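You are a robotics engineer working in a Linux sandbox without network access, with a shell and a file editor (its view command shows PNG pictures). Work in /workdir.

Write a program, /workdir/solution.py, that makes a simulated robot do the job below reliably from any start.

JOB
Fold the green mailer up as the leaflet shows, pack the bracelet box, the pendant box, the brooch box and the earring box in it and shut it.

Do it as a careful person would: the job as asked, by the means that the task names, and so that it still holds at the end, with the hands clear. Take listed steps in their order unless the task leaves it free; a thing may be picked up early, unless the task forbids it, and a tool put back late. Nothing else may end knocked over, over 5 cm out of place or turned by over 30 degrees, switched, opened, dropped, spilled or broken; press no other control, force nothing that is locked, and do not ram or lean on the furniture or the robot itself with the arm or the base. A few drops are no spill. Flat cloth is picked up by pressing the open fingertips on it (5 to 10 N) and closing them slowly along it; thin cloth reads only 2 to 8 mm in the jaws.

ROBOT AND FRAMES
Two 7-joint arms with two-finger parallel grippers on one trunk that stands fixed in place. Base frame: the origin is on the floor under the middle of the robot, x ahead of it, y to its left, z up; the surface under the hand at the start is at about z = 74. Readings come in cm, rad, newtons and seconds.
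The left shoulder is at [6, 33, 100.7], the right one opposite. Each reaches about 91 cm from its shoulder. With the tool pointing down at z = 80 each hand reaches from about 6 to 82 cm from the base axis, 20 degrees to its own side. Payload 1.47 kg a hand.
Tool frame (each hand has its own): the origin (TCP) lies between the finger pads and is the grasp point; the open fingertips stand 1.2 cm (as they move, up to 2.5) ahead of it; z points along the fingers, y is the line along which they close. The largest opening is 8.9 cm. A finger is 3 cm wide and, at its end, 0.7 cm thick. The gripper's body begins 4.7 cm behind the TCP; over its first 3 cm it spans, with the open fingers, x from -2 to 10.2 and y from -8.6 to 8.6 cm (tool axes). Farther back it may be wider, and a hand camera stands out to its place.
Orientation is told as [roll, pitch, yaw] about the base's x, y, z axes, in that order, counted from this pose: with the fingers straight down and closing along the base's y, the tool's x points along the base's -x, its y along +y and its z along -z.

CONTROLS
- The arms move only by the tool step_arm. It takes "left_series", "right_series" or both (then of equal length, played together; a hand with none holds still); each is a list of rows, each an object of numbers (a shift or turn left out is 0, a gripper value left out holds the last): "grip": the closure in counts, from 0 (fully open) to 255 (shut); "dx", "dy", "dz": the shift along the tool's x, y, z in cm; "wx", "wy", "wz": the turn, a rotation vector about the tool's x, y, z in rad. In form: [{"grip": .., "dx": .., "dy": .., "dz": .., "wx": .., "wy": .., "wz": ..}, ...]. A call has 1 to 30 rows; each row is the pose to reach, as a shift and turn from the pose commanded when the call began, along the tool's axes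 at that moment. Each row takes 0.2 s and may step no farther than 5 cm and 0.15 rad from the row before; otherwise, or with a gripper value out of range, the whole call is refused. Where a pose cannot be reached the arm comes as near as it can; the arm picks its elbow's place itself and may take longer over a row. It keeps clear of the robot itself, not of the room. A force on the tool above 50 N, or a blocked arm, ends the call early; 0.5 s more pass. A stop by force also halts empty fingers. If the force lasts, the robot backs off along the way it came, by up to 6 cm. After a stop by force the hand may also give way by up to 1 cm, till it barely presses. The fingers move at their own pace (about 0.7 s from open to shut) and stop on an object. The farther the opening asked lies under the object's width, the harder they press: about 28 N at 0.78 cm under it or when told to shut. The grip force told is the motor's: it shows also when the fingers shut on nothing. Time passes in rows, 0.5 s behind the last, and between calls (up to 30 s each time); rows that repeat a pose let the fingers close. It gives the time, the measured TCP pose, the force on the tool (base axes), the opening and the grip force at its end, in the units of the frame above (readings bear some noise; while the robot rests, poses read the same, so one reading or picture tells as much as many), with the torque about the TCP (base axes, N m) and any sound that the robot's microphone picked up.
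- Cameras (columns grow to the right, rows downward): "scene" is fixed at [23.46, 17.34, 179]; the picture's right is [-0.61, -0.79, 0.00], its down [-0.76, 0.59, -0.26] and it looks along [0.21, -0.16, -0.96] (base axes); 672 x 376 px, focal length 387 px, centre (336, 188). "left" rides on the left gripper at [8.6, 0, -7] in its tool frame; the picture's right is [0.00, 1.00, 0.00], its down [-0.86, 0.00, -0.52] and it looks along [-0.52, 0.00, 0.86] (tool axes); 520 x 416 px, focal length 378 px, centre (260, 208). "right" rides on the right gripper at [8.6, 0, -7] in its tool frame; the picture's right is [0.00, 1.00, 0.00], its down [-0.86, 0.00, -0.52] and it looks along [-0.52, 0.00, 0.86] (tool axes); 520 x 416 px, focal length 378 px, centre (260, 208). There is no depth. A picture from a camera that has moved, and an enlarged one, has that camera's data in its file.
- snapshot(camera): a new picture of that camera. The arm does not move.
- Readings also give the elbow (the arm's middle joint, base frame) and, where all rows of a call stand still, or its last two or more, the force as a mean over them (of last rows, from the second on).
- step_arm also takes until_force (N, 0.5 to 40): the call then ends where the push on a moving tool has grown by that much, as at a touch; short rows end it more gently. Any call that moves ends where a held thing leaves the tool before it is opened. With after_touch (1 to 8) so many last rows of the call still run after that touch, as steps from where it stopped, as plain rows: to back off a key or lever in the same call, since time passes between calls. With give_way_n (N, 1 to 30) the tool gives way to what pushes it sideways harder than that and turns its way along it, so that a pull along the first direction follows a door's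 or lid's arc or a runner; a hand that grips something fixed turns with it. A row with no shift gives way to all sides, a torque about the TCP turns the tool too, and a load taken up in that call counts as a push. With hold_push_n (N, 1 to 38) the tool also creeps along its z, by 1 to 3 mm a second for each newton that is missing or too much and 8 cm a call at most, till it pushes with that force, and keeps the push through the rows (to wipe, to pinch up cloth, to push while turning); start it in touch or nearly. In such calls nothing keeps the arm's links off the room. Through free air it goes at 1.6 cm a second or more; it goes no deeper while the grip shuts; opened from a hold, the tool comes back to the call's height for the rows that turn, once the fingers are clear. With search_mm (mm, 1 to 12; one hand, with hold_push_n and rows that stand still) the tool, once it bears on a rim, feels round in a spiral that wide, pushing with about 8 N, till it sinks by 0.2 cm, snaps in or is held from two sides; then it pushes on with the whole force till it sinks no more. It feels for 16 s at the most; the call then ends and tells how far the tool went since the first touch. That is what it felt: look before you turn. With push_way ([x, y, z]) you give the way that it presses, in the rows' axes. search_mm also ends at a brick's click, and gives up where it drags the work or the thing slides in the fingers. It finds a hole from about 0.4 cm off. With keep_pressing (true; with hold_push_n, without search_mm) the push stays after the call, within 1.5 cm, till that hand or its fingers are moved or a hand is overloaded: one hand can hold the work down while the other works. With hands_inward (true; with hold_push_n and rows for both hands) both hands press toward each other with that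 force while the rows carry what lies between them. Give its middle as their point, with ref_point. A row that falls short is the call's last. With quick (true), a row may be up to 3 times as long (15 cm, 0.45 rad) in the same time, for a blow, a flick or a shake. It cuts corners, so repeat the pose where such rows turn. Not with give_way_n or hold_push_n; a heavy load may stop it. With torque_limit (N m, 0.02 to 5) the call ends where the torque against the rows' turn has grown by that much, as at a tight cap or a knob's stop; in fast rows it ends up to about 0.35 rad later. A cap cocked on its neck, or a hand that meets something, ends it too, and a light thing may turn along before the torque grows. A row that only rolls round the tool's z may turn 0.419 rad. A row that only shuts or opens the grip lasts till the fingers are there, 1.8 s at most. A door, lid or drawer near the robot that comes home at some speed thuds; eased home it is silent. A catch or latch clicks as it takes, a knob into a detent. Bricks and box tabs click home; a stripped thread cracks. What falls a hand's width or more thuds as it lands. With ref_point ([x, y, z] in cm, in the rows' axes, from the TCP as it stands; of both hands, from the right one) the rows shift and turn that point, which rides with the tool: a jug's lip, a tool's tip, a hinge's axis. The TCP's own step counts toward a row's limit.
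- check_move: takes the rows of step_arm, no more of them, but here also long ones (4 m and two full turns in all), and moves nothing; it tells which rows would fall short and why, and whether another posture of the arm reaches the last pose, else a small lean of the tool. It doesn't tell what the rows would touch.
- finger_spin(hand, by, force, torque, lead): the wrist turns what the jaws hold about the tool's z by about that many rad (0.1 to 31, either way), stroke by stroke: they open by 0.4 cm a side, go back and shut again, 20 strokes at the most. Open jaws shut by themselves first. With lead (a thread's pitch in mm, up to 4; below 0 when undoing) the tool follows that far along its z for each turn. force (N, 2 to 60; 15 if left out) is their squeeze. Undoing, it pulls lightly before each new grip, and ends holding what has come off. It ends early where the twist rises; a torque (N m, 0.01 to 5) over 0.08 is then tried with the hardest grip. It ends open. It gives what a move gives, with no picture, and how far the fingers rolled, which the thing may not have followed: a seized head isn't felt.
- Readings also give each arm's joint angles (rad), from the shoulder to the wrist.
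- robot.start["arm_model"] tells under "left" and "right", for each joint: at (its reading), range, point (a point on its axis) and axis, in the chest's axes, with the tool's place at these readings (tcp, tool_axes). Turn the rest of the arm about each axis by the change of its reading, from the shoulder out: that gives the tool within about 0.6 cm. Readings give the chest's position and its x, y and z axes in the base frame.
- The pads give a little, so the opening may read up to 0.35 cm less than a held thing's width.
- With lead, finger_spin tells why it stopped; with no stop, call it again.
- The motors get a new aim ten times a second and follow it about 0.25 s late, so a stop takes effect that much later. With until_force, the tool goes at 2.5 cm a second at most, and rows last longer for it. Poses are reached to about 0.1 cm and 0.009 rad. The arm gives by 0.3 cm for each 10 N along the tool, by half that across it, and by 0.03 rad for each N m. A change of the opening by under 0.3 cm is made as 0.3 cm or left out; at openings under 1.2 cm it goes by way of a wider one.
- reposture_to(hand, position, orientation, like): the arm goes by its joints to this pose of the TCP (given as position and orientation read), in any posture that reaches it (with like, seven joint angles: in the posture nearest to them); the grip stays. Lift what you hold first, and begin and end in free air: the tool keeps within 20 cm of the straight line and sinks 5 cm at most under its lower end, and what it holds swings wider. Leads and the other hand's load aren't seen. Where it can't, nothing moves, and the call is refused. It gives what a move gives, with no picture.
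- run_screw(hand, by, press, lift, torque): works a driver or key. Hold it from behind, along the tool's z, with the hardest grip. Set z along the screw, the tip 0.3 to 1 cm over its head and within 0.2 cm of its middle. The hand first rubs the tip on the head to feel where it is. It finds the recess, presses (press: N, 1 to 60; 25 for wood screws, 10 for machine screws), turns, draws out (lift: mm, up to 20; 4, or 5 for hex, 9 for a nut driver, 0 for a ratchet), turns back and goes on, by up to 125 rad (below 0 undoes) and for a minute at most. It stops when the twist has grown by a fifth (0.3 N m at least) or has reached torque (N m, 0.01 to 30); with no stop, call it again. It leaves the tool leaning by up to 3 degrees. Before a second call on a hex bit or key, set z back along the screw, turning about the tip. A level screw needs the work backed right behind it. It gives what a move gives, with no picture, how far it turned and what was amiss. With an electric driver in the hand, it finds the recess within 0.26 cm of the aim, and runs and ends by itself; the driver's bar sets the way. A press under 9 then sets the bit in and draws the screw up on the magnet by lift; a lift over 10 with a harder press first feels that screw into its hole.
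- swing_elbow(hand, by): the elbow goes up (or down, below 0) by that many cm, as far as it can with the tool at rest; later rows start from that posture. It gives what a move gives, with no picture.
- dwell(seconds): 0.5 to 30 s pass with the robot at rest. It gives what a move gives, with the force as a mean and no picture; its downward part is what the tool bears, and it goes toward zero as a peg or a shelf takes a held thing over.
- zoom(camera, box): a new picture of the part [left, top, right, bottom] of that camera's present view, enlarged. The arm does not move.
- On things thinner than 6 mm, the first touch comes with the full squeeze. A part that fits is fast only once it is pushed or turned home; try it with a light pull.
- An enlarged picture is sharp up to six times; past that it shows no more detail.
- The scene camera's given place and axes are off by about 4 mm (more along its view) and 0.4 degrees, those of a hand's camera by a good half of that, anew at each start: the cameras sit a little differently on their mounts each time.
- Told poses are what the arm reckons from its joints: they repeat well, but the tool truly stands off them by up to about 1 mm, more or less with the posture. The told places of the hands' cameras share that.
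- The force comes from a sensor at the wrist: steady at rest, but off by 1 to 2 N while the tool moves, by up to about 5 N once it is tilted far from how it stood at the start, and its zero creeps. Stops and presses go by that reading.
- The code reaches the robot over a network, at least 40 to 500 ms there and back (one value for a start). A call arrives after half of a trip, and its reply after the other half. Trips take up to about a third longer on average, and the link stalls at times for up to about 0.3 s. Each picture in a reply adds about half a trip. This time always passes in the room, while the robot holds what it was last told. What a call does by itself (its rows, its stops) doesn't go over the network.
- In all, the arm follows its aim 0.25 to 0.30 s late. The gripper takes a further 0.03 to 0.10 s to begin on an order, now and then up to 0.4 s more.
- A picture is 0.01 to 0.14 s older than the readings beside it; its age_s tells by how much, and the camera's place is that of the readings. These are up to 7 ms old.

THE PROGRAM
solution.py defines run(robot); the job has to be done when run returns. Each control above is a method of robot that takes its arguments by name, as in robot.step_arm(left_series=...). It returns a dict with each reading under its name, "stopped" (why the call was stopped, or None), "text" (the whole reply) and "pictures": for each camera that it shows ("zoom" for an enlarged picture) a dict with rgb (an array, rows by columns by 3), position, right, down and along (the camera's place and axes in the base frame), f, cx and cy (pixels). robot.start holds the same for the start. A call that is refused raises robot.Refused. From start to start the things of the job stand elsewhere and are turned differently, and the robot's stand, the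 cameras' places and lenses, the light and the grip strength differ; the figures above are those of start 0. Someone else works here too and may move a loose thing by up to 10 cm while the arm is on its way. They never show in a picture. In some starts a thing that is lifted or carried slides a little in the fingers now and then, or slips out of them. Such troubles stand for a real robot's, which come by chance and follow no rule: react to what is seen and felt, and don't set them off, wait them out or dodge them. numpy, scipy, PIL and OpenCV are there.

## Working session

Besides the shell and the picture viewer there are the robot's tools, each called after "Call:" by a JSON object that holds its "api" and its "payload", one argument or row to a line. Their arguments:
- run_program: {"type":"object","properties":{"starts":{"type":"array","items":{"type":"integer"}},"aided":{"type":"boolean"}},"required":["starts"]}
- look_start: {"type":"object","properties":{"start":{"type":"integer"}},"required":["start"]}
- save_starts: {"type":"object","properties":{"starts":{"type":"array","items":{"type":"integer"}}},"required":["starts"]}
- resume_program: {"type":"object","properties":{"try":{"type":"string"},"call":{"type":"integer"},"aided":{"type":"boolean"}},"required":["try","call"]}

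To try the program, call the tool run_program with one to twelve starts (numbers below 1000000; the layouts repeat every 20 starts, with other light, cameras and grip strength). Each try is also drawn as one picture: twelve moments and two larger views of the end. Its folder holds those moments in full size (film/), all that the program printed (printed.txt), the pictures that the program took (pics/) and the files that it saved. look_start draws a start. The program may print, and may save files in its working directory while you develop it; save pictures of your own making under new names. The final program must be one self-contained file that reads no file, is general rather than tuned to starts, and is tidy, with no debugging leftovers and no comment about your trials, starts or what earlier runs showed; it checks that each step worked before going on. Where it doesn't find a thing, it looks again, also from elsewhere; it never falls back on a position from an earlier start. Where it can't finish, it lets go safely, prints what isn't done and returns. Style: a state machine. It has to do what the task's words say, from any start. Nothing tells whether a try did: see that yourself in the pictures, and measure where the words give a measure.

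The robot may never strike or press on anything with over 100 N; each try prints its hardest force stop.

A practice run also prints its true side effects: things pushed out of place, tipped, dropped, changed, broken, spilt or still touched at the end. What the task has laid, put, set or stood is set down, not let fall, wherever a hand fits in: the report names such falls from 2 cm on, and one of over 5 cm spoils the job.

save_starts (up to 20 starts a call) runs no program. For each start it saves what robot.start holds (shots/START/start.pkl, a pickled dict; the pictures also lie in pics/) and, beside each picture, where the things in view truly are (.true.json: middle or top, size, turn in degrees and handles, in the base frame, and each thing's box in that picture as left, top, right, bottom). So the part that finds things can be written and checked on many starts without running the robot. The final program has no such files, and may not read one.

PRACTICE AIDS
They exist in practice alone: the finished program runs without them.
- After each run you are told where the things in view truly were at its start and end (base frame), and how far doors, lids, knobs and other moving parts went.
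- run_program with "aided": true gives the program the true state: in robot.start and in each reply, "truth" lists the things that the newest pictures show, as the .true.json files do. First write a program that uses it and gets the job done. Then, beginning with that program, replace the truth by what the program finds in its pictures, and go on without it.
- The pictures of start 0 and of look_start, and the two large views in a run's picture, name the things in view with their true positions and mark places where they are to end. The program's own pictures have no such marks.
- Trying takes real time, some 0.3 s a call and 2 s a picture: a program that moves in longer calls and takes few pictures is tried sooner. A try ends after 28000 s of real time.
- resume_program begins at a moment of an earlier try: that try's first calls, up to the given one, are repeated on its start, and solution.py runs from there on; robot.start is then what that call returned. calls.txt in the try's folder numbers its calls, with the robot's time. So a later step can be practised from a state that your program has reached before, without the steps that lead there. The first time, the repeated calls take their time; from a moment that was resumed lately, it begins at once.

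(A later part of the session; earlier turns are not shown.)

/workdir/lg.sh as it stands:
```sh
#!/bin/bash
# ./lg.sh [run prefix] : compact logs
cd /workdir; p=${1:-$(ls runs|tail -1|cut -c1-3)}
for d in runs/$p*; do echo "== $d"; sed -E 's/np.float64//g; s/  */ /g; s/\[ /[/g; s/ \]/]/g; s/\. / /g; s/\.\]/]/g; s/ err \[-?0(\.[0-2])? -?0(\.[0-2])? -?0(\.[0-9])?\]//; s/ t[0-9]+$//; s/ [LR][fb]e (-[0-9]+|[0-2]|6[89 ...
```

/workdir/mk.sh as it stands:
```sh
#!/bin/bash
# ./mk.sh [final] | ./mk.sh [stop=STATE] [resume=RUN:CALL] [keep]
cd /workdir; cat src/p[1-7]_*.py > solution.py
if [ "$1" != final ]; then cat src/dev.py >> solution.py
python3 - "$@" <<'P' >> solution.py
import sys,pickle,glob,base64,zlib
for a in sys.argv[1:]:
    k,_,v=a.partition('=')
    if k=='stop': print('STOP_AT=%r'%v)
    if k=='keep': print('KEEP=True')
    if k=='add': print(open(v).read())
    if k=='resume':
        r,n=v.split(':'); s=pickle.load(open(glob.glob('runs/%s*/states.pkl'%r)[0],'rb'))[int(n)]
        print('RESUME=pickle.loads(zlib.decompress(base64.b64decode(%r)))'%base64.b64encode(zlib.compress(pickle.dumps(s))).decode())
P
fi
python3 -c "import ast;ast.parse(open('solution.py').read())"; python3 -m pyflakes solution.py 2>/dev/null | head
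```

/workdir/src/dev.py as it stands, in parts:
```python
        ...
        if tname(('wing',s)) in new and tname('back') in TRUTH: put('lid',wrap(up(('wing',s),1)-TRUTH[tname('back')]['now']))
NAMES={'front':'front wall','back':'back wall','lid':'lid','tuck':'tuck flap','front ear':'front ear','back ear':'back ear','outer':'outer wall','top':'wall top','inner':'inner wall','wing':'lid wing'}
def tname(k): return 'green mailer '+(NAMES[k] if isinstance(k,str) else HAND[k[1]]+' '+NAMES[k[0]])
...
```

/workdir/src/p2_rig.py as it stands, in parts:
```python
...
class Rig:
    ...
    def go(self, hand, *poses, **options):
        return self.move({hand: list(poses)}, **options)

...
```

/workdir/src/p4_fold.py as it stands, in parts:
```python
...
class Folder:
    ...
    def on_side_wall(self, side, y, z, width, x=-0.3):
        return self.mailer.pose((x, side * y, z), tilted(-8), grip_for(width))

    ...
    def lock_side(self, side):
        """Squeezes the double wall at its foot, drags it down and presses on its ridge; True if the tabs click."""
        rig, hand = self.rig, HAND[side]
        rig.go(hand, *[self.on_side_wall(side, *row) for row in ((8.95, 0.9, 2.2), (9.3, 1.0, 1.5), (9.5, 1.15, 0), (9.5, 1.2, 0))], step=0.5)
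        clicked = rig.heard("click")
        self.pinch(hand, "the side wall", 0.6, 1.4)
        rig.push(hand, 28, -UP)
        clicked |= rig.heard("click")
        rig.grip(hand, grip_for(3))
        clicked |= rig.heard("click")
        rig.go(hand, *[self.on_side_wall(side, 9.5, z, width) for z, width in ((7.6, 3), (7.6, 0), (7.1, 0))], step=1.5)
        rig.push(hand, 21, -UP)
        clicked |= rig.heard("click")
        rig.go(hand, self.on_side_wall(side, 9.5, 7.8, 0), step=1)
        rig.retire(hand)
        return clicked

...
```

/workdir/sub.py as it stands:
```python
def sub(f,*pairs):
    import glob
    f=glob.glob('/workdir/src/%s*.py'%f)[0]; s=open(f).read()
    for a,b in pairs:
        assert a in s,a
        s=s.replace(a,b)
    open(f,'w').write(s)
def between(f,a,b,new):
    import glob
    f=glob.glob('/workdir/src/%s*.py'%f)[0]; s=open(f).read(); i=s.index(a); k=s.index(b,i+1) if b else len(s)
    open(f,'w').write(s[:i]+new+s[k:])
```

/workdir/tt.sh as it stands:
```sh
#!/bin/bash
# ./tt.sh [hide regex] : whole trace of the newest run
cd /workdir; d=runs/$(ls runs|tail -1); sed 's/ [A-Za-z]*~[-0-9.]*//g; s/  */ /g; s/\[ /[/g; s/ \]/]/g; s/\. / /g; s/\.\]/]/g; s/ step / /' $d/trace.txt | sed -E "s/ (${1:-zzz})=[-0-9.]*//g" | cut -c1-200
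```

Call:
{"api": "resume_program", "payload": {
  "try": "runs/066_start4",
  "call": 235,
  "aided": true
}}

```text
start 4: the program ran to its end; ended at 633 s after 67 calls; force stops 0; side effects: none; picture: runs/071_start4/film.png
truly, at the start (base frame, cm): green mailer middle [31.3, -7.6, 74.1], turned -98.0 degrees; bracelet box middle [55.4, 17.9, 74.8], turned -92.0 degrees; green mailer inside top [31.7, -7.6, 74.3], turned -98.0 degrees; pendant box middle [39.9, -31.6, 74.8], turned -60.0 degrees; brooch box middle [49.7, -42.8, 74.8], turned -119.0 degrees; earring box middle [41.6, 22.4, 74.8], turned 85.0 degrees; green mailer left lid wing middle [49.8, 0.8, 74.1], turned to 0.0 degrees (shut 90.0, open 0.0); green mailer left back ear middle [41.3, 3.1, 74.1], turned to 0.0 degrees (shut 90.0, open 0.0); green mailer left inner wall middle [34.0, 11.6, 74.1], turned to 0.0 degrees (shut 90.0, open 0.0); green mailer right lid wing middle [46.7, -20.7, 74.1], turned to 0.0 degrees (shut 90.0, open 0.0); green mailer left wall top middle [33.5, 8.4, 74.1], turned to 0.0 degrees (shut 90.0, open 0.0); green mailer left outer wall middle [33.1, 5.1, 74.1], turned to -0.0 degrees (shut 90.0, open 0.0); green mailer right back ear middle [38.0, -20.6, 74.1], turned to 0.0 degrees (shut 90.0, open 0.0); green mailer tuck flap middle [56.2, -11.1, 74.1], turned to -0.0 degrees (shut 90.0, open 0.0); green mailer lid middle [48.2, -9.9, 74.1], turned to -0.0 degrees (shut 90.0, open 0.0); green mailer back wall middle [39.8, -8.8, 74.1], turned to -0.0 degrees (shut 90.0, open 0.0)
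truly, at the end (base frame, cm): green mailer middle [44.0, 0.1, 74.1], turned -90.0 degrees; bracelet box middle [64.6, 21.2, 74.8], turned -92.0 degrees; green mailer inside top [44.4, 0.1, 74.3], turned -90.0 degrees; pendant box middle [40.0, -32.5, 74.8], turned -60.0 degrees; brooch box middle [49.7, -42.8, 74.8], turned -119.0 degrees; earring box middle [41.5, 32.1, 74.8], turned 85.0 degrees; green mailer left lid wing middle [49.6, 11.0, 85.6], turned to 0.3 degrees (shut 90.0, open 0.0); green mailer right lid wing middle [49.7, -10.8, 85.6], turned to 0.1 degrees (shut 90.0, open 0.0); green mailer left wall top middle [43.9, 9.6, 80.1], turned to 89.9 degrees (shut 90.0, open 0.0); green mailer right wall top middle [44.0, -9.5, 80.1], turned to 87.8 degrees (shut 90.0, open 0.0); green mailer tuck flap middle [49.6, 0.1, 93.6], turned to 1.1 degrees (shut 90.0, open 0.0); green mailer left outer wall middle [43.9, 9.9, 77.1], turned to 89.5 degrees (shut 90.0, open 0.0); green mailer right outer wall middle [44.0, -9.8, 77.1], turned to 89.5 degrees (shut 90.0, open 0.0); green mailer left front ear middle [40.8, 9.6, 76.9], turned to 89.5 degrees (shut 90.0, open 0.0); green mailer right front ear middle [40.9, -9.5, 76.9], turned to 89.5 degrees (shut 90.0, open 0.0); green mailer left inner wall middle [43.9, 9.2, 77.2], turned to 89.4 degrees (shut 90.0, open 0.0)
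truly, parts that move: green mailer left lid wing turns from 90 (shut) to 0 (open) degrees: 0 at the start, 0 to 0.3 on the way, 0.3 at the end; green mailer left back ear turns from 90 (shut) to 0 (open) degrees: 0 at the start, -36.9 to 143.3 on the way, 89.5 at the end; green mailer left inner wall turns from 90 (shut) to 0 (open) degrees: 0 at the start, 0 to 109.1 on the way, 89.4 at the end; green mailer right lid wing turns from 90 (shut) to 0 (open) degrees: 0 at the start, 0 to 0.1 on the way, 0.1 at the end; green mailer left wall top turns from 90 (shut) to 0 (open) degrees: 0 at the start, 0 to 98.8 on the way, 89.9 at the end; green mailer left outer wall turns from 90 (shut) to 0 (open) degrees: -0 at the start, -0 to 90.5 on the way, 89.5 at the end; green mailer right back ear turns from 90 (shut) to 0 (open) degrees: 0 at the start, -36.9 to 144.5 on the way, 90.1 at the end; green mailer tuck flap turns from 90 (shut) to 0 (open) degrees: -0 at the start, -0 to 2.3 on the way, 1.1 at the end
```

```bash
cd /workdir && ./tt.sh '[LR][fb]e|li' | grep -v 'repo\|MOVED\|marks' | sed -n '12,200p' | cut -c1-150
```

```text
 #250 r 4 [0.19 -9.47 1.65] F [-1.5 -3 3.2] w0.31 | [0.1 -0.1 0.1] 0 fr=78.5 ba=77.9 Lo=4.8 Lt=2.9 Li=2.5 Ro=30.3
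 #251 l 20 [-0.61 5.84 9.34] F [-0.1 2.2 0.9] w8.89 | [0 -0.1 0.1] 0 fr=78.5 ba=77.9 Lo=88.4 Lt=3.7 Li=2.4 Ro=30.3
 #252 r 20 [0.27 -9.4 0.46] F [-5.6 -3.9 19.3] w0.31 hold_=20 | [0 -0.1 0.2] 1 fr=91.7 ba=90.6 Lo=88.5 Lt=3.1 Li=2.2 Ro=29.4
 #253 l 21 [-0.14 7.98 5.62] F [0 7.3 5.3] w4.49 | [0.1 -0.1 0.1] 0 fr=91.1 ba=90.6 Lo=85.2 Lt=89.7 Li=10.1 Ro=28.2
 #254 l 7 [-0.3 8.36 1.23] F [0 0.9 5.3] w2.85 | [0.1 -0.1 0.1] 0 fr=91.1 ba=90.6 Lo=90.4 Lt=98.8 Li=59.5 Ro=28.2
 #255 r 1 [0.14 -9.44 0.46] F [1.2 -1.7 0.8] w0.31 | [0 -0.1 0.2] 0 fr=91.1 ba=90.6 Lo=90.4 Lt=98.8 Li=59.5 Ro=28.2
 #256 l 4 [-0.4 9.37 1.26] F [0.2 1.2 2.7] w0.97 | [-0.1 -0.1 0.2] 0 fr=91.1 ba=90.0 Lo=90.0 Lt=71.0 Li=109.1 Ro=27.5
 #257 l 1 [-0.43 9.39 1.26] F [-1 2.9 3.9] w0.94 | [-0.1 -0.1 0.2] 0 fr=91.1 ba=90.0 Lo=89.9 Lt=71.3 Li=108.8 Ro=27.5
 #258 l 8 [-0.4 9.36 1.15] F [-5.7 10.9 26.7] w0.97 hold_=28 | [-0.1 -0.1 0.1] 0 fr=91.1 ba=90.0 Lo=90.3 Lt=79.7 Li=100.6 Ro=27.5
 #258 heard: click, click
 #259 l 1 [-0.49 9.44 1.18] F [-0.3 0.9 -0.4] w2.73 | [-0.2 0 0.2] 0 fr=91.1 ba=90.0 Lo=89.6 Lt=79.9 Li=99.3 Ro=27.5
 #260 l 7 [-0.18 9.33 6.44] F [-2.2 2.7 11] w0.00 | [-0.2 0 0.1] 0 fr=91.1 ba=90.0 Lo=90.4 Lt=80.0 Li=99.2 Ro=26.8
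 #261 l 8 [-0.14 9.29 6.33] F [-4.4 6.6 20.3] w0.00 hold_=21 | [-0.2 0 0.1] 0 fr=91.1 ba=90.0 Lo=90.5 Lt=91.0 Li=89.3 Ro=26.8
 #262 l 3 [-0.46 9.83 7.29] F [-0.8 0.6 -0.6] w0.00 | [-0.2 0 0.2] 0 fr=91.1 ba=90.0 Lo=89.5 Lt=90.9 Li=88.4 Ro=26.8
 #263 l 6 [-0.69 9.82 25.9] F [-0.6 0.7 -0.5] w8.89 | [-0.2 0 0.2] 1 fr=90.9 ba=90.1 Ro=26.8
 #265 r 1 [0.2 -9.34 0.54] F [-0.6 1 3.1] w3.08 | [-0.2 -1.2 0.1] 1 fr=90.9 ba=90.1 Li=88.5 Ro=25.5
 #266 r 4 [0.14 -9.39 8.44] F [-0.7 0.2 0.2] w3.08 | [-0.2 -0.8 0.1] 0 fr=90.9 ba=90.1 Ro=30.0
 #267 r 6 [0.02 -9.45 25.79] F [-0.7 0.1 0.1] w8.85 | [-0.2 -0.8 0.1] 0 fr=91.1 ba=90.1 Ro=30.0
LEFT_WALL #268 t558
 seen [43.8 -13 0.3] L0.94 err [0 -0.2 0.3] ba 90(90) fr 92(91) Lo 89 Lt 90 Li 90 Ro 26(30)
 truth fr=90.9 ba=90.1 Ro=30.0
RIGHT_WALL #271 t558
 seen [43.8 -13 0.3] L0.94 err [0 -0.2 0.3] ba 90(90) fr 92(91) Ro 29(30) Rt 6(1) Ri -0(1) Lo 88
 truth fr=90.9 ba=90.1 Ro=30.0
 #273 l 7 [-0.36 9.5 8.48] F [-0.7 1 -0.4] w3.67 | [-0 0.22 0.1] -0 fr=90.9 ba=90.1 Lo=89.5 Lt=90.9 Li=88.5
 #276 l 5 [-0.31 9.53 2.6] F [-0.3 0.6 -0.4] w1.76 | [-0 0.22 0.1] -0 fr=90.9 ba=90.1 Lo=89.5 Lt=90.9 Li=88.5
 #277 l 1 [-0.31 9.52 2.62] F [0.1 0.7 -0.5] w0.97 | [-0 0.02 0.2] -0 fr=90.9 ba=90.1 Lo=89.6 Lt=91.1 Li=89.4
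 #278 l 9 [-0.01 22.61 2.62] F [-0.4 0.8 -0.1] w0.97 | [0.26 13.12 0.2] -0 fr=90.8 ba=90.0 Lo=89.6 Lt=91.1 Li=89.4
 #280 r 8 [0.02 -18.67 6.4] F [-0.9 0.4 0.2] w8.85 | [0 0.1 0.2] 0 fr=90.8 ba=90.0 Lo=89.6 Lt=91.1 Li=89.4 Ro=30.0
 #281 r 2 [0.03 -18.62 3.52] F [-0.6 0.5 0.7] w8.85 | [0 0.1 0.2] 0 fr=90.6 ba=90.0 Lo=89.6 Lt=91.1 Li=89.4 Ro=30.0
 #282 r 20 [-0.43 -6.01 9.25] F [-0.6 -0.9 0.7] w8.89 | [0.1 0.1 0.2] 0 fr=90.6 ba=90.0 Lo=89.8 Lt=91.1 Li=89.4 Ro=87.6 Rt=2.2 Ri=1.9
 #283 l 8 [-0.22 9.52 2.59] F [-4 4.6 14.8] w0.97 hold_=15 | [0.1 0.1 0.2] 0 fr=90.6 ba=90.0 Lo=90.1 Lt=91.1 Li=89.4 Ro=87.9 Rt=2.2 Ri=1.9
 #284 r 21 [-0.13 -7.86 5.47] F [0 -1 2.8] w4.10 | [0.3 0.1 0.1] 1 fr=90.6 ba=90.0 Lo=90.1 Lt=91.1 Li=89.4 Ro=90.4 Rt=89.7 Ri=7.9
 #285 r 7 [-0.22 -8.51 1.17] F [-1.2 1.9 6.6] w2.89 | [0.3 0.1 0.1] 1 fr=90.6 ba=90.0 Lo=90.1 Lt=91.2 Li=89.3 Ro=90.3 Rt=98.9 Ri=59.6
 #286 l 1 [-0.2 9.5 2.49] F [2.1 1 0.9] w0.97 | [0.2 0.1 0.2] 1 fr=90.6 ba=90.0 Lo=89.8 Lt=91.2 Li=89.3 Ro=90.2 Rt=98.9 Ri=59.6
 #287 r 4 [-0.32 -9.47 1.23] F [-0.8 1.7 4.3] w0.97 | [0.1 0.1 0.2] 1 fr=90.6 ba=90.0 Lo=89.8 Lt=91.2 Li=89.3 Ro=90.0 Rt=70.7 Ri=109.4
 #288 r 1 [-0.32 -9.48 1.23] F [-2.6 0.2 5] w0.97 | [0.1 0.1 0.2] 1 fr=90.6 ba=90.0 Lo=89.8 Lt=91.2 Li=89.3 Ro=90.0 Rt=71.0 Ri=109.1
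 #289 r 8 [-0.29 -9.45 1.01] F [-8 -5.3 26] w0.97 hold_=28 | [0.1 0.1 0.1] 1 fr=90.6 ba=90.0 Lo=89.8 Lt=91.2 Li=89.3 Ro=90.2 Rt=80.4 Ri=100.0
 #289 heard: click, click
 #290 r 1 [-0.28 -9.43 1.02] F [-0.8 0.5 0.5] w2.73 | [-0.1 0.1 0.2] 0 fr=90.6 ba=90.0 Lo=89.9 Lt=91.2 Li=89.3 Ro=89.6 Rt=80.5 Ri=98.7
 #291 r 7 [-0.16 -9.61 6.41] F [-0.6 -0.3 5.6] w0.00 | [-0.1 0.1 0.2] 0 fr=90.6 ba=90.0 Lo=89.9 Lt=91.2 Li=89.3 Ro=90.3 Rt=80.5 Ri=98.7
 #292 r 8 [-0.14 -9.5 6.31] F [-6.8 -4.8 20.8] w0.00 hold_=21 | [-0.1 0.1 0.1] 0 fr=90.6 ba=90.0 Lo=89.9 Lt=91.2 Li=89.3 Ro=90.5 Rt=87.8 Ri=91.6
 #293 r 3 [-0.58 -9.86 7.75] F [-1.4 0.3 0.4] w0.00 | [0 0.1 0.2] 0 fr=90.6 ba=89.4 Lo=89.9 Lt=91.2 Li=89.3 Ro=89.5 Rt=87.8 Ri=91.5
 #294 r 6 [-0.85 -9.81 25.79] F [-1 0.4 0.3] w8.89 | [0 0.1 0.2] 0 fr=90.6 ba=89.8 Lo=89.8 Lt=91.2 Li=89.3
 #296 l 1 [-0.33 9.54 2.38] F [-0.5 1 -0.3] w3.04 | [0 0.1 0.1] 0 fr=90.6 ba=89.8 Lo=89.5 Lt=89.9 Li=89.4
 #297 l 4 [-0.38 9.52 10.4] F [-0.6 0.8 -0.5] w3.04 | [0 0.1 0.1] 0 fr=90.6 ba=89.8 Lo=89.5 Lt=89.9 Li=89.4
 #298 l 5 [-0.59 9.52 25.83] F [-0.4 1.1 -0.5] w8.89 | [0 0.1 0.1] 0 fr=90.6 ba=90.0 Lo=89.5 Lt=89.9 Li=89.4
RIGHT_WALL #299 t632
 seen [44 0 0.3] L0.91 err [-0 -0.1 0.3] ba 90 fr 91(91) Ro 89(90) Rt 90(88) Ri 90 Lo 90(90)
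 truth fr=90.6 Lo=89.5 Lt=89.9 Li=89.4 Ro=89.5 Rt=87.8
END #302 t632 real 248 cpu 10 fr=90.6 Lo=89.5 Lt=89.9 Li=89.4 Ro=89.5 Rt=87.8
```

```bash
cd /workdir && cat > ed.py <<'E'
from sub import *
sub('p4',('''        rig.go(hand, *[self.on_side_wall(side, 9.5, z, width) for z, width in ((7.6, 3), (7.6, 0), (7.1, 0))], step=1.5)
''','''        rig.go(hand, self.on_side_wall(side, 9.5, 8, 3), step=1.5)
        rig.go(hand, *[self.on_side_wall(side, 9.5, z, 0) for z in (8, 6.9)], step=0.6)
'''))
E
python3 ed.py; ./mk.sh resume=066_start4:263 stop=right_wall
```

```text
(no output)
```

Call:
{"api": "resume_program", "payload": {
  "try": "runs/066_start4",
  "call": 263,
  "aided": true
}}

```text
start 4: the program ran to its end; ended at 630 s after 34 calls; force stops 0; side effects: none; picture: runs/072_start4/film.png
truly, at the start (base frame, cm): green mailer middle [31.3, -7.6, 74.1], turned -98.0 degrees; bracelet box middle [55.4, 17.9, 74.8], turned -92.0 degrees; green mailer inside top [31.7, -7.6, 74.3], turned -98.0 degrees; pendant box middle [39.9, -31.6, 74.8], turned -60.0 degrees; brooch box middle [49.7, -42.8, 74.8], turned -119.0 degrees; earring box middle [41.6, 22.4, 74.8], turned 85.0 degrees; green mailer left lid wing middle [49.8, 0.8, 74.1], turned to 0.0 degrees (shut 90.0, open 0.0); green mailer left back ear middle [41.3, 3.1, 74.1], turned to 0.0 degrees (shut 90.0, open 0.0); green mailer left inner wall middle [34.0, 11.6, 74.1], turned to 0.0 degrees (shut 90.0, open 0.0); green mailer right lid wing middle [46.7, -20.7, 74.1], turned to 0.0 degrees (shut 90.0, open 0.0); green mailer left wall top middle [33.5, 8.4, 74.1], turned to 0.0 degrees (shut 90.0, open 0.0); green mailer left outer wall middle [33.1, 5.1,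 74.1], turned to -0.0 degrees (shut 90.0, open 0.0); green mailer right back ear middle [38.0, -20.6, 74.1], turned to 0.0 degrees (shut 90.0, open 0.0); green mailer tuck flap middle [56.2, -11.1, 74.1], turned to -0.0 degrees (shut 90.0, open 0.0); green mailer lid middle [48.2, -9.9, 74.1], turned to -0.0 degrees (shut 90.0, open 0.0); green mailer back wall middle [39.8, -8.8, 74.1], turned to -0.0 degrees (shut 90.0, open 0.0)
truly, at the end (base frame, cm): green mailer middle [43.7, -13.0, 74.1], turned -89.0 degrees; bracelet box middle [64.6, 21.2, 74.8], turned -92.0 degrees; green mailer inside top [44.1, -13.0, 74.3], turned -89.0 degrees; pendant box middle [40.0, -32.5, 74.8], turned -60.0 degrees; brooch box middle [49.7, -42.8, 74.8], turned -119.0 degrees; earring box middle [41.5, 32.1, 74.8], turned 85.0 degrees; green mailer right lid wing middle [49.5, -23.7, 85.6], turned to 0.1 degrees (shut 90.0, open 0.0); green mailer tuck flap middle [49.2, -12.8, 93.6], turned to 1.1 degrees (shut 90.0, open 0.0); green mailer right inner wall middle [44.2, -31.1, 78.7], turned to 1.1 degrees (shut 90.0, open 0.0); green mailer lid middle [49.2, -12.8, 85.5], turned to -0.9 degrees (shut 90.0, open 0.0); green mailer right wall top middle [44.1, -28.3, 77.1], turned to 1.1 degrees (shut 90.0, open 0.0); green mailer right front ear middle [40.8, -22.7, 76.9], turned to 85.9 degrees (shut 90.0, open 0.0); green mailer right back ear middle [47.0, -22.6, 76.9], turned to 85.6 degrees (shut 90.0, open 0.0); green mailer right outer wall middle [44.0, -25.4, 75.6], turned to 28.1 degrees (shut 90.0, open 0.0); green mailer front wall middle [38.1, -13.1, 77.1], turned to 91.2 degrees (shut 90.0, open 0.0); green mailer back wall middle [49.3, -12.8, 77.1], turned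 to 91.0 degrees (shut 90.0, open 0.0)
truly, parts that move: green mailer left lid wing turns from 90 (shut) to 0 (open) degrees: 0 at the start, -3.7 to 0 on the way, -1.4 at the end; green mailer left back ear turns from 90 (shut) to 0 (open) degrees: 0 at the start, 0 to 90.1 on the way, 89.5 at the end; green mailer left inner wall turns from 90 (shut) to 0 (open) degrees: 0 at the start, 0 to 110.9 on the way, 90.8 at the end; green mailer right lid wing turns from 90 (shut) to 0 (open) degrees: 0 at the start, 0 to 0.1 on the way, 0.1 at the end; green mailer left wall top turns from 90 (shut) to 0 (open) degrees: 0 at the start, 0 to 88.8 on the way, 88.5 at the end; green mailer left outer wall turns from 90 (shut) to 0 (open) degrees: -0 at the start, -0 to 90.5 on the way, 89.5 at the end; green mailer right back ear turns from 90 (shut) to 0 (open) degrees: 0 at the start, 0 to 91.3 on the way, 85.6 at the end; green mailer tuck flap turns from 90 (shut) to 0 (open) degrees: -0 at the start, -0 to 1.1 on the way, 1.1 at the end
```

```bash
cd /workdir && ./tt.sh '[LR][fb]e|li|Ro' | grep -v 'repo\|MOVED\|marks' | sed -n '10,200p' | cut -c1-150
```

```text
 #277 l 9 [-0.67 6.12 7.04] F [-0.2 2 -0.5] w8.89 | [0.1 -0.1 0.2] 0 fr=83.1 ba=84.2 Lo=85.5 Lt=51.4 Li=60.2
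 #278 r 20 [0.45 -9.37 0.82] F [-5.7 -3.2 19.9] w0.31 hold_=20 | [0.1 0 0.2] 0 fr=91.1 ba=91.7 Lw=-3.7 Lo=86.9 Lt=51.2 Li=60.2
 #279 l 10 [-0.47 8.75 0.91] F [-0.6 -0.2 0.5] w2.73 | [0.2 -0.1 0.1] 0 fr=91.7 ba=91.7 Lo=90.4 Lt=65.3 Li=99.5
 #280 r 1 [0.37 -9.41 0.79] F [-0.8 0.8 3.1] w0.31 | [0.1 0.1 0.1] 0 fr=91.1 ba=91.1 Lo=88.6 Lt=67.2 Li=95.3
 #281 l 4 [-0.48 9.57 1.05] F [-1.2 -0.8 -2] w0.97 | [0.1 0.1 0.2] 0 fr=91.1 ba=91.1 Lo=90.0 Lt=69.2 Li=110.9
 #282 l 1 [-0.48 9.57 1.08] F [-1.2 -0.6 -2.1] w0.97 | [0.1 0.1 0.2] 0 fr=91.1 ba=91.1 Lo=90.0 Lt=69.1 Li=110.9
 #283 l 8 [-0.33 9.46 0.85] F [-10.5 10.6 27.6] w0.97 hold_=28 | [0.2 0 0.1] -1 fr=91.1 ba=91.1 Lo=90.0 Lt=70.3 Li=109.8
 #284 l 1 [-0.26 9.51 0.77] F [-0.1 0.8 -0.4] w2.73 | [0.1 0 0.2] -1 fr=91.1 ba=91.1 Lo=89.9 Lt=70.7 Li=108.2
 #285 l 5 [-0.47 9.57 6.52] F [-0.1 0.5 -0.6] w2.73 | [0.1 0 0.2] -1 fr=91.1 ba=91.1 Lo=89.9 Lt=71.0 Li=107.9
 #286 l 5 [-0.32 9.5 6.9] F [-0.5 0.9 -0.4] w0.00 | [0.1 0 0.2] 0 fr=91.1 ba=91.1 Lo=89.9 Lt=71.3 Li=107.7
 #287 l 8 [-0.24 9.32 6.38] F [-7.1 7 22.3] w0.00 hold_=21 | [0.1 0 0.1] 0 fr=91.1 ba=91.1 Lo=90.5 Lt=88.8 Li=91.5
 #287 heard: click, click
 #288 l 3 [-0.58 9.93 7.21] F [-0.2 0.6 -0.4] w0.00 | [0 0.1 0.2] 0 fr=91.1 ba=91.1 Lo=89.5 Lt=88.5 Li=90.8
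 #289 l 6 [-0.76 10 25.84] F [-0.3 0.9 -0.5] w8.89 | [0 0 0.2] 0 fr=91.3 ba=91.3
 #291 r 1 [0.27 -9.48 0.8] F [-1 0.9 1.8] w3.08 | [-0.3 -1 0.1] 2 fr=91.3 ba=91.1 Li=90.8
 #292 r 4 [0.29 -9.56 8.68] F [-0.8 0.4 0.1] w3.08 | [-0.3 -1 0.1] 1 fr=91.2 ba=91.0
 #293 r 5 [0.21 -9.5 25.74] F [-1.1 0.3 0.1] w8.85 | [-0.3 -1 0.1] 1 fr=91.1 ba=91.0
LEFT_WALL #294 t629
 seen [43.7 -13.2 1.2] L0.94 err [0 -0.2 0.2] ba 91(91) fr 92(91) Lo 88 Lt 84 Li 84 Ro 25(28)
 truth fr=91.2 ba=91.0
END #297 t629 real 116 cpu 9 fr=91.2 ba=91.0
```

```bash
cd /workdir && awk '/^# 283/,/^# 287/' runs/072*/texts.txt | grep -v 'right_\|chest\|joint\|elbow\|torque' | cut -c1-250
```

```text
# 283 step_arm time_s: 601.5
left_position: [43.32, -2.54, 77.31]
left_orientation: [0.002, -0.143, -0.007]
left_ft_force: [-10.5, 10.6, 27.6]
left_mean force: [-8.76, 8.26, 22.06]
left_gripper_width: 0.97
left_grip_force: 21.1
# 284 step_arm time_s: 603.1
left_position: [43.39, -2.49, 77.23]
left_orientation: [0.002, -0.141, -0.01]
left_ft_force: [-0.1, 0.8, -0.4]
left_mean force: [-0.46, 0.86, -0.39]
left_gripper_width: 2.73
left_grip_force: 0.1
# 285 step_arm time_s: 604.8
left_position: [43.2, -2.43, 82.98]
left_orientation: [-0.002, -0.135, 0.007]
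left_ft_force: [-0.1, 0.5, -0.6]
left_gripper_width: 2.73
left_grip_force: 0.1
# 286 step_arm time_s: 606.5
left_position: [43.33, -2.5, 83.31]
left_orientation: [0.0, -0.143, -0.002]
left_ft_force: [-0.5, 0.9, -0.4]
left_gripper_width: 0.0
left_grip_force: 20.1
# 287 step_arm time_s: 608.8
```

```bash
cd /workdir && cat > ed.py <<'E'
from sub import *
sub('p4',('''self.on_side_wall(side, 9.5, 8, 3), step=1.5)''','''self.on_side_wall(side, 9.5, 9.5, 3), step=1.5)'''),
('''[self.on_side_wall(side, 9.5, z, 0) for z in (8, 6.9)], step=0.6)''','''[self.on_side_wall(side, 9.5, z, 0) for z in (7.8, 6.9)], step=0.6)'''))
E
python3 ed.py; ./mk.sh resume=066_start0:82 stop=front_wall; ./lg.sh 066_start0 | head -20 | cut -c1-250
```

```text
== runs/066_start0

SURVEY #4 [35.7 1.6 -35.5] stretch ((18.0), (67.0))
CLEAR #19 [35.7 1.6 -35.5] put pendant box None [59 -26] [38.43 -7.69 0.8] -11
CLEAR #32 [35.7 1.6 -35.5] put earring box None [60 18] [11.43 29.42 0.8] -34
CLEAR #48 [35.7 1.6 -35.5]
BREAK_IN #51 [35.7 1.6 -35.5] ba -0(-0) fr 0(-0)
BREAK_IN #82 [35.9 -0.1 -0.3] err [-0.7 0.1 -0.3] ba -0 fr 61 !! ('the mailer has moved') #89
BREAK_IN #92 [36 -0.2 -0.3] err [-0.6 0 -0.3] ba -0 fr 61 !! ('the mailer has moved') #99
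BREAK_IN #102 [35.9 -0.2 -0.3] err [-0.7 0 -0.3] ba -0 fr 61 !! ('the mailer has moved') #109
BREAK_IN #112 [35.9 -0.2 -0.3] err [-0.7 0 -0.3] ba -0 fr 61 !! ('the mailer has moved') #119
END #122 t221 real 192 cpu 16 fr~34.8 ba~27.9
```

Call:
{"api": "resume_program", "payload": {
  "try": "runs/066_start0",
  "call": 82,
  "aided": true
}}

```text
start 0: the program crashed; ended at 166 s after 3 calls; force stops 0; side effects: none; picture: runs/073_start0/film.png
truly, at the start (base frame, cm): green mailer middle [35.7, 1.6, 74.1], turned -126.0 degrees; bracelet box middle [36.1, 38.7, 74.8], turned -138.0 degrees; green mailer inside top [36.1, 1.3, 74.3], turned -126.0 degrees; pendant box middle [59.0, -26.3, 74.8], turned 133.0 degrees; brooch box middle [29.7, -32.3, 74.8], turned -165.0 degrees; earring box middle [60.0, 17.8, 74.8], turned -160.0 degrees; green mailer right lid wing middle [43.3, -17.3, 74.1], turned to 0.0 degrees (shut 90.0, open 0.0); green mailer right back ear middle [35.6, -13.1, 74.1], turned to 0.0 degrees (shut 90.0, open 0.0); green mailer lid middle [49.6, -8.4, 74.1], turned to -0.0 degrees (shut 90.0, open 0.0); green mailer back wall middle [42.7, -3.5, 74.1], turned to -0.0 degrees (shut 90.0, open 0.0); green mailer tuck flap middle [56.2, -13.1, 74.1], turned to -0.0 degrees (shut 90.0, open 0.0); green mailer right outer wall middle [28.3, -8.8, 74.1], turned to -0.0 degrees (shut 90.0, open 0.0); green mailer right wall top middle [26.4, -11.5, 74.1], turned to 0.0 degrees (shut 90.0, open 0.0); green mailer left front ear middle [35.9, 16.2, 74.1], turned to -0.0 degrees (shut 90.0, open 0.0); green mailer left inner wall middle [47.0, 17.3, 74.1], turned to 0.0 degrees (shut 90.0, open 0.0); green mailer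 right inner wall middle [24.5, -14.1, 74.1], turned to 0.0 degrees (shut 90.0, open 0.0)
truly, at the end (base frame, cm): green mailer middle [36.6, -0.2, 76.8], turned -90.0 degrees; bracelet box middle [36.1, 38.7, 74.8], turned -138.0 degrees; green mailer inside top [37.0, -0.2, 76.8], turned -90.0 degrees; pendant box middle [62.5, -27.0, 74.8], turned 133.0 degrees; brooch box middle [29.7, -32.3, 74.8], turned -165.0 degrees; earring box middle [62.1, 18.9, 74.8], turned -160.0 degrees; green mailer right inner wall middle [36.5, -19.6, 76.9], turned to -0.0 degrees (shut 90.0, open 0.0); green mailer left inner wall middle [36.8, 19.1, 76.9], turned to -0.0 degrees (shut 90.0, open 0.0); green mailer right front ear middle [30.3, -12.2, 82.0], turned to 0.0 degrees (shut 90.0, open 0.0); green mailer right wall top middle [36.5, -16.3, 76.9], turned to -0.0 degrees (shut 90.0, open 0.0); green mailer left front ear middle [30.4, 11.8, 82.0], turned to -0.0 degrees (shut 90.0, open 0.0); green mailer left wall top middle [36.8, 15.8, 76.9], turned to -0.0 degrees (shut 90.0, open 0.0); green mailer right outer wall middle [36.5, -13.0, 76.9], turned to 0.6 degrees (shut 90.0, open 0.0); green mailer left outer wall middle [36.7, 12.6, 76.9], turned to 0.5 degrees (shut 90.0, open 0.0); gold box neck middle [48.0, -45.0, 75.7], turned -84.0 degrees; green mailer right back ear middle [44.4, -12.3, 74.2], turned to 0.0 degrees (shut 90.0, open 0.0)
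truly, parts that move: green mailer right lid wing turns from 90 (shut) to 0 (open) degrees: 0 at the start, 0 to 0.1 on the way, 0.1 at the end; green mailer right back ear turns from 90 (shut) to 0 (open) degrees: 0 at the start, -1.9 to 0.1 on the way, 0 at the end; green mailer lid turns from 90 (shut) to 0 (open) degrees: -0 at the start, -0 to 1.7 on the way, 1.7 at the end; green mailer back wall turns from 90 (shut) to 0 (open) degrees: -0 at the start, -0 to 66.8 on the way, 27.9 at the end; green mailer tuck flap turns from 90 (shut) to 0 (open) degrees: -0 at the start, -0 to -0 on the way, -0 at the end; green mailer right outer wall turns from 90 (shut) to 0 (open) degrees: -0 at the start, -0 to 3.4 on the way, 0.6 at the end; green mailer right wall top turns from 90 (shut) to 0 (open) degrees: 0 at the start, 0 to 0 on the way, -0 at the end; green mailer left front ear turns from 90 (shut) to 0 (open) degrees: -0 at the start, -0 to -0 on the way, -0 at the end
Traceback (most recent call last):
  File "solution.py", line 2040, in run
    if RESUME: restore(j,RESUME); j.run(State[RESUME['state'].upper().replace('TUCK','LID_FLAPS')])
                                  ~~~~~^^^^^^^^^^^^^^^^^^^^^^^^^^^^^^^^^^^^^^^^^^^^^^^^^^^^^^^^^^^^
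  File "solution.py", line 1725, in run
    state, troubles = getattr(self, state.name.lower())(), 0
                      ~~~~~~~~~~~~~~~~~~~~~~~~~~~~~~~~~^^
  File "solution.py", line 1999, in g
    try: return f(j)
                ~^^^
  File "solution.py", line 1807, in break_in
    folds = self.look([("front",), ("back",), ("base", "back"), ("front",)])
  File "solution.py", line 1746, in look
    self.folder.mailer = self.sight.find_mailer(self.folder.mailer, groups, from_above)
                         ~~~~~~~~~~~~~~~~~~~~~~^^^^^^^^^^^^^^^^^^^^^^^^^^^^^^^^^^^^^^^^
  File "solution.py", line 2009, in g
    r=f(*a,**k); show(r,*a); return r
                 ~~~~^^^^^^
  File "solution.py", line 2014, in show_mailer
    *['%s %.0f%s'%(short(k),m.folds[k],'(%.0f)'%T[k] if tname(k) in FRESH else '') for k in dict.fromkeys(itertools.chain(*groups))])
                                                        ~~~~~^^^
  File "solution.py", line 1949, in tname
    def tname(k): return 'green mailer '+(NAMES[k] if isinstance(k,str) else HAND[k[1]]+' '+NAMES[k[0]])
                                          ~~~~~^^^
KeyError: 'base'
```

```bash
cd /workdir && ./lg.sh | cut -c1-300;  ./tt.sh '[LR][fb]e|li|Ro' | grep -v 'repo\|MOVED\|marks' | sed -n '1,16p' | cut -c1-150
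```

```text
== runs/073_start0

BREAK_IN #82 !! KeyError('base') #85ailer(self.folder.mailer, groups, from_above) ~~~~~~~~~~~~~~~~~~~~~~^^^^^^^^^^^^^^^^^^^^^^^^^^^^^^^^^^^^^^^^ File "solution.py", line 2009, in g r=f(*a,**k); show(r,*a); return r ~~~~^^^^^^ File "solution.py", line 2014, in show_mailer *['%s %.0f%s'%(short(k),m.fo
KeyError: 'base'
BREAK_IN #82 t166
 !! KeyError('base') #85
ailer(self.folder.mailer, groups, from_above)
 ~~~~~~~~~~~~~~~~~~~~~^^^^^^^^^^^^^^^^^^^^^^^^^^^^^^^^^^^^^^^^
 File "solution.py", line 2009, in g
 r=f(*a,**k); show(r,*a); return r
 ~~~^^^^^^
 File "solution.py", line 2014, in show_mailer
 *['%s %.0f%s'%(short(k),m.folds[k],'(%.0f)'%T[k] if tname(k) in FRESH else '') for k in dict.fromkeys(itertools.chain(*groups))])
 ~~~~^^^
 File "solution.py", line 1949, in tname
 def tname(k): return 'green mailer '+(NAMES[k] if isinstance(k,str) else HAND[k[1]]+' '+NAMES[k[0]])
 ~~~~^^^
KeyError: 'base'
```

```bash
cd /workdir && sed -i "s/^NAMES={'front'/NAMES={'base':'base','front'/" src/dev.py && ./mk.sh resume=066_start0:82 stop=front_wall
```

```text
(no output)
```

Call:
{"api": "resume_program", "payload": {
  "try": "runs/066_start0",
  "call": 82,
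  "aided": true
}}

```text
start 0: the program ran to its end; ended at 228 s after 42 calls; force stops 0; side effects: none; picture: runs/074_start0/film.png
truly, at the start (base frame, cm): green mailer middle [35.7, 1.6, 74.1], turned -126.0 degrees; bracelet box middle [36.1, 38.7, 74.8], turned -138.0 degrees; green mailer inside top [36.1, 1.3, 74.3], turned -126.0 degrees; pendant box middle [59.0, -26.3, 74.8], turned 133.0 degrees; brooch box middle [29.7, -32.3, 74.8], turned -165.0 degrees; earring box middle [60.0, 17.8, 74.8], turned -160.0 degrees; green mailer right lid wing middle [43.3, -17.3, 74.1], turned to 0.0 degrees (shut 90.0, open 0.0); green mailer right back ear middle [35.6, -13.1, 74.1], turned to 0.0 degrees (shut 90.0, open 0.0); green mailer lid middle [49.6, -8.4, 74.1], turned to -0.0 degrees (shut 90.0, open 0.0); green mailer back wall middle [42.7, -3.5, 74.1], turned to -0.0 degrees (shut 90.0, open 0.0); green mailer tuck flap middle [56.2, -13.1, 74.1], turned to -0.0 degrees (shut 90.0, open 0.0); green mailer right outer wall middle [28.3, -8.8, 74.1], turned to -0.0 degrees (shut 90.0, open 0.0); green mailer right wall top middle [26.4, -11.5, 74.1], turned to 0.0 degrees (shut 90.0, open 0.0); green mailer left front ear middle [35.9, 16.2, 74.1], turned to -0.0 degrees (shut 90.0, open 0.0); green mailer left inner wall middle [47.0, 17.3, 74.1], turned to 0.0 degrees (shut 90.0, open 0.0); green mailer right inner wall middle [24.5, -14.1, 74.1], turned to 0.0 degrees (shut 90.0, open 0.0)
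truly, at the end (base frame, cm): green mailer middle [36.5, 0.0, 74.2], turned -88.0 degrees; bracelet box middle [36.1, 38.7, 74.8], turned -138.0 degrees; green mailer inside top [36.9, 0.0, 74.3], turned -88.0 degrees; pendant box middle [62.5, -27.0, 74.8], turned 133.0 degrees; brooch box middle [29.7, -32.3, 74.8], turned -165.0 degrees; earring box middle [62.1, 18.9, 74.8], turned -160.0 degrees; green mailer left lid wing middle [42.4, 11.0, 85.6], turned to 0.1 degrees (shut 90.0, open 0.0); green mailer right lid wing middle [43.1, -10.7, 85.6], turned to 0.1 degrees (shut 90.0, open 0.0); green mailer tuck flap middle [43.0, 0.2, 93.6], turned to 1.1 degrees (shut 90.0, open 0.0); green mailer right inner wall middle [37.1, -19.3, 74.2], turned to 0.3 degrees (shut 90.0, open 0.0); green mailer left inner wall middle [35.8, 19.3, 74.2], turned to -0.0 degrees (shut 90.0, open 0.0); green mailer left back ear middle [42.7, 12.0, 76.9], turned to -17.8 degrees (shut 90.0, open 0.0); green mailer right back ear middle [43.5, -11.7, 76.9], turned to -17.8 degrees (shut 90.0, open 0.0); green mailer right wall top middle [37.0, -16.1, 74.2], turned to -0.3 degrees (shut 90.0, open 0.0); green mailer left wall top middle [36.0, 16.0, 74.2], turned to 0.0 degrees (shut 90.0, open 0.0); gold box neck middle [48.0, -45.0, 75.7], turned -84.0 degrees
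truly, parts that move: green mailer right lid wing turns from 90 (shut) to 0 (open) degrees: 0 at the start, 0 to 0.1 on the way, 0.1 at the end; green mailer right back ear turns from 90 (shut) to 0 (open) degrees: 0 at the start, -34.8 to 0 on the way, -17.8 at the end; green mailer lid turns from 90 (shut) to 0 (open) degrees: -0 at the start, -0.2 to 8.9 on the way, 1.4 at the end; green mailer back wall turns from 90 (shut) to 0 (open) degrees: -0 at the start, -0 to 151.1 on the way, 86.2 at the end; green mailer tuck flap turns from 90 (shut) to 0 (open) degrees: -0 at the start, -0 to 2.3 on the way, 1.1 at the end; green mailer right outer wall turns from 90 (shut) to 0 (open) degrees: -0 at the start, -0 to 0.6 on the way, 0 at the end; green mailer right wall top turns from 90 (shut) to 0 (open) degrees: 0 at the start, -0.5 to 0 on the way, -0.3 at the end; green mailer left front ear turns from 90 (shut) to 0 (open) degrees: -0 at the start, -0 to -0 on the way, -0 at the end
```

```bash
cd /workdir && ./lg.sh | cut -c1-300;  ./tt.sh '[LR][fb]e|li|Ro' | grep -v 'repo\|MOVED\|marks' | sed -n '1,16p' | cut -c1-150
```

```text
== runs/074_start0

BREAK_IN #82 [35.9 -0.2 -0.3] err [-0.7 0 -0.3] fr 34 ba 28 ba 28
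BREAK_IN #94 [36.4 -0 1.9] fr 35 ba 28(28) ba 0
BACK_WALL #97 [36.4 -0 1.9] ba 28(28) fr 35
BACK_WALL #121 [36.4 0 2] ba 87(86) fr 34
END #124 t228 real 74 cpu 7 fr~34.8 ba=86.0 li=1.7 Lbe=-17.8 Rbe=-17.8
BREAK_IN #82 t166
 seen [35.9 -0.2 -0.3] L0.98 err [-0.7 0 -0.3] fr 34 ba 28 ba 28
 truth 
 #87 r 8 [0.08 -17.38 7.48] F [-0.2 -0.4 -0.1] w8.16 | [0.71 -0.03 2.8] 0 fr=34.8 ba=27.9
 #90 r 5 [0.08 -17.27 1.12] F [0.1 -0.5 -0.1] w8.16 | [0.71 0.07 0.8] 2 fr=34.8 ba=27.9
 #91 r 8 [0.24 -17.25 0.49] F [-1.3 -0.6 11.5] w8.45 hold_=10 | [0.61 0.07 0.2] 2 fr=34.8 ba=28.0
 #92 r 3 [0.05 -17.36 1.48] F [-0.3 0.1 0] w8.16 | [0.61 0.07 0.2] 2 fr=34.8 ba=28.0
 STOP #92 stopped in row 3 (right hand): the held thing left the tool; the commanded pose is now the
 #93 r 8 [0.08 -17.45 25.84] F [-0.2 -0.4 -0.1] w8.89 | [0.61 0.07 0.2] 2 fr=34.8 ba=28.1
BREAK_IN #94 t180
 seen [36.4 -0 1.9] L0.98 err [-0.1 0.1 -0.1] fr 35 ba 28(28) ba 0
 truth ba=28.1
BACK_WALL #97 t180
 seen [36.4 -0 1.9] L0.98 err [-0.1 0.1 -0.1] ba 28(28) fr 35 Lfe -1 Lbe -1(-0) Rfe -1 Rbe -1(0)
 truth ba=28.1
 #99 r 9 [-0.05 -17.36 4.51] F [0.1 -0.1 0] w8.16 | [0.06 -0.07 0.2] 0 fr=34.8 ba=28.0
```

```bash
cd /workdir && ./mk.sh && cp -r src src_v4
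```

```text
(no output)
```

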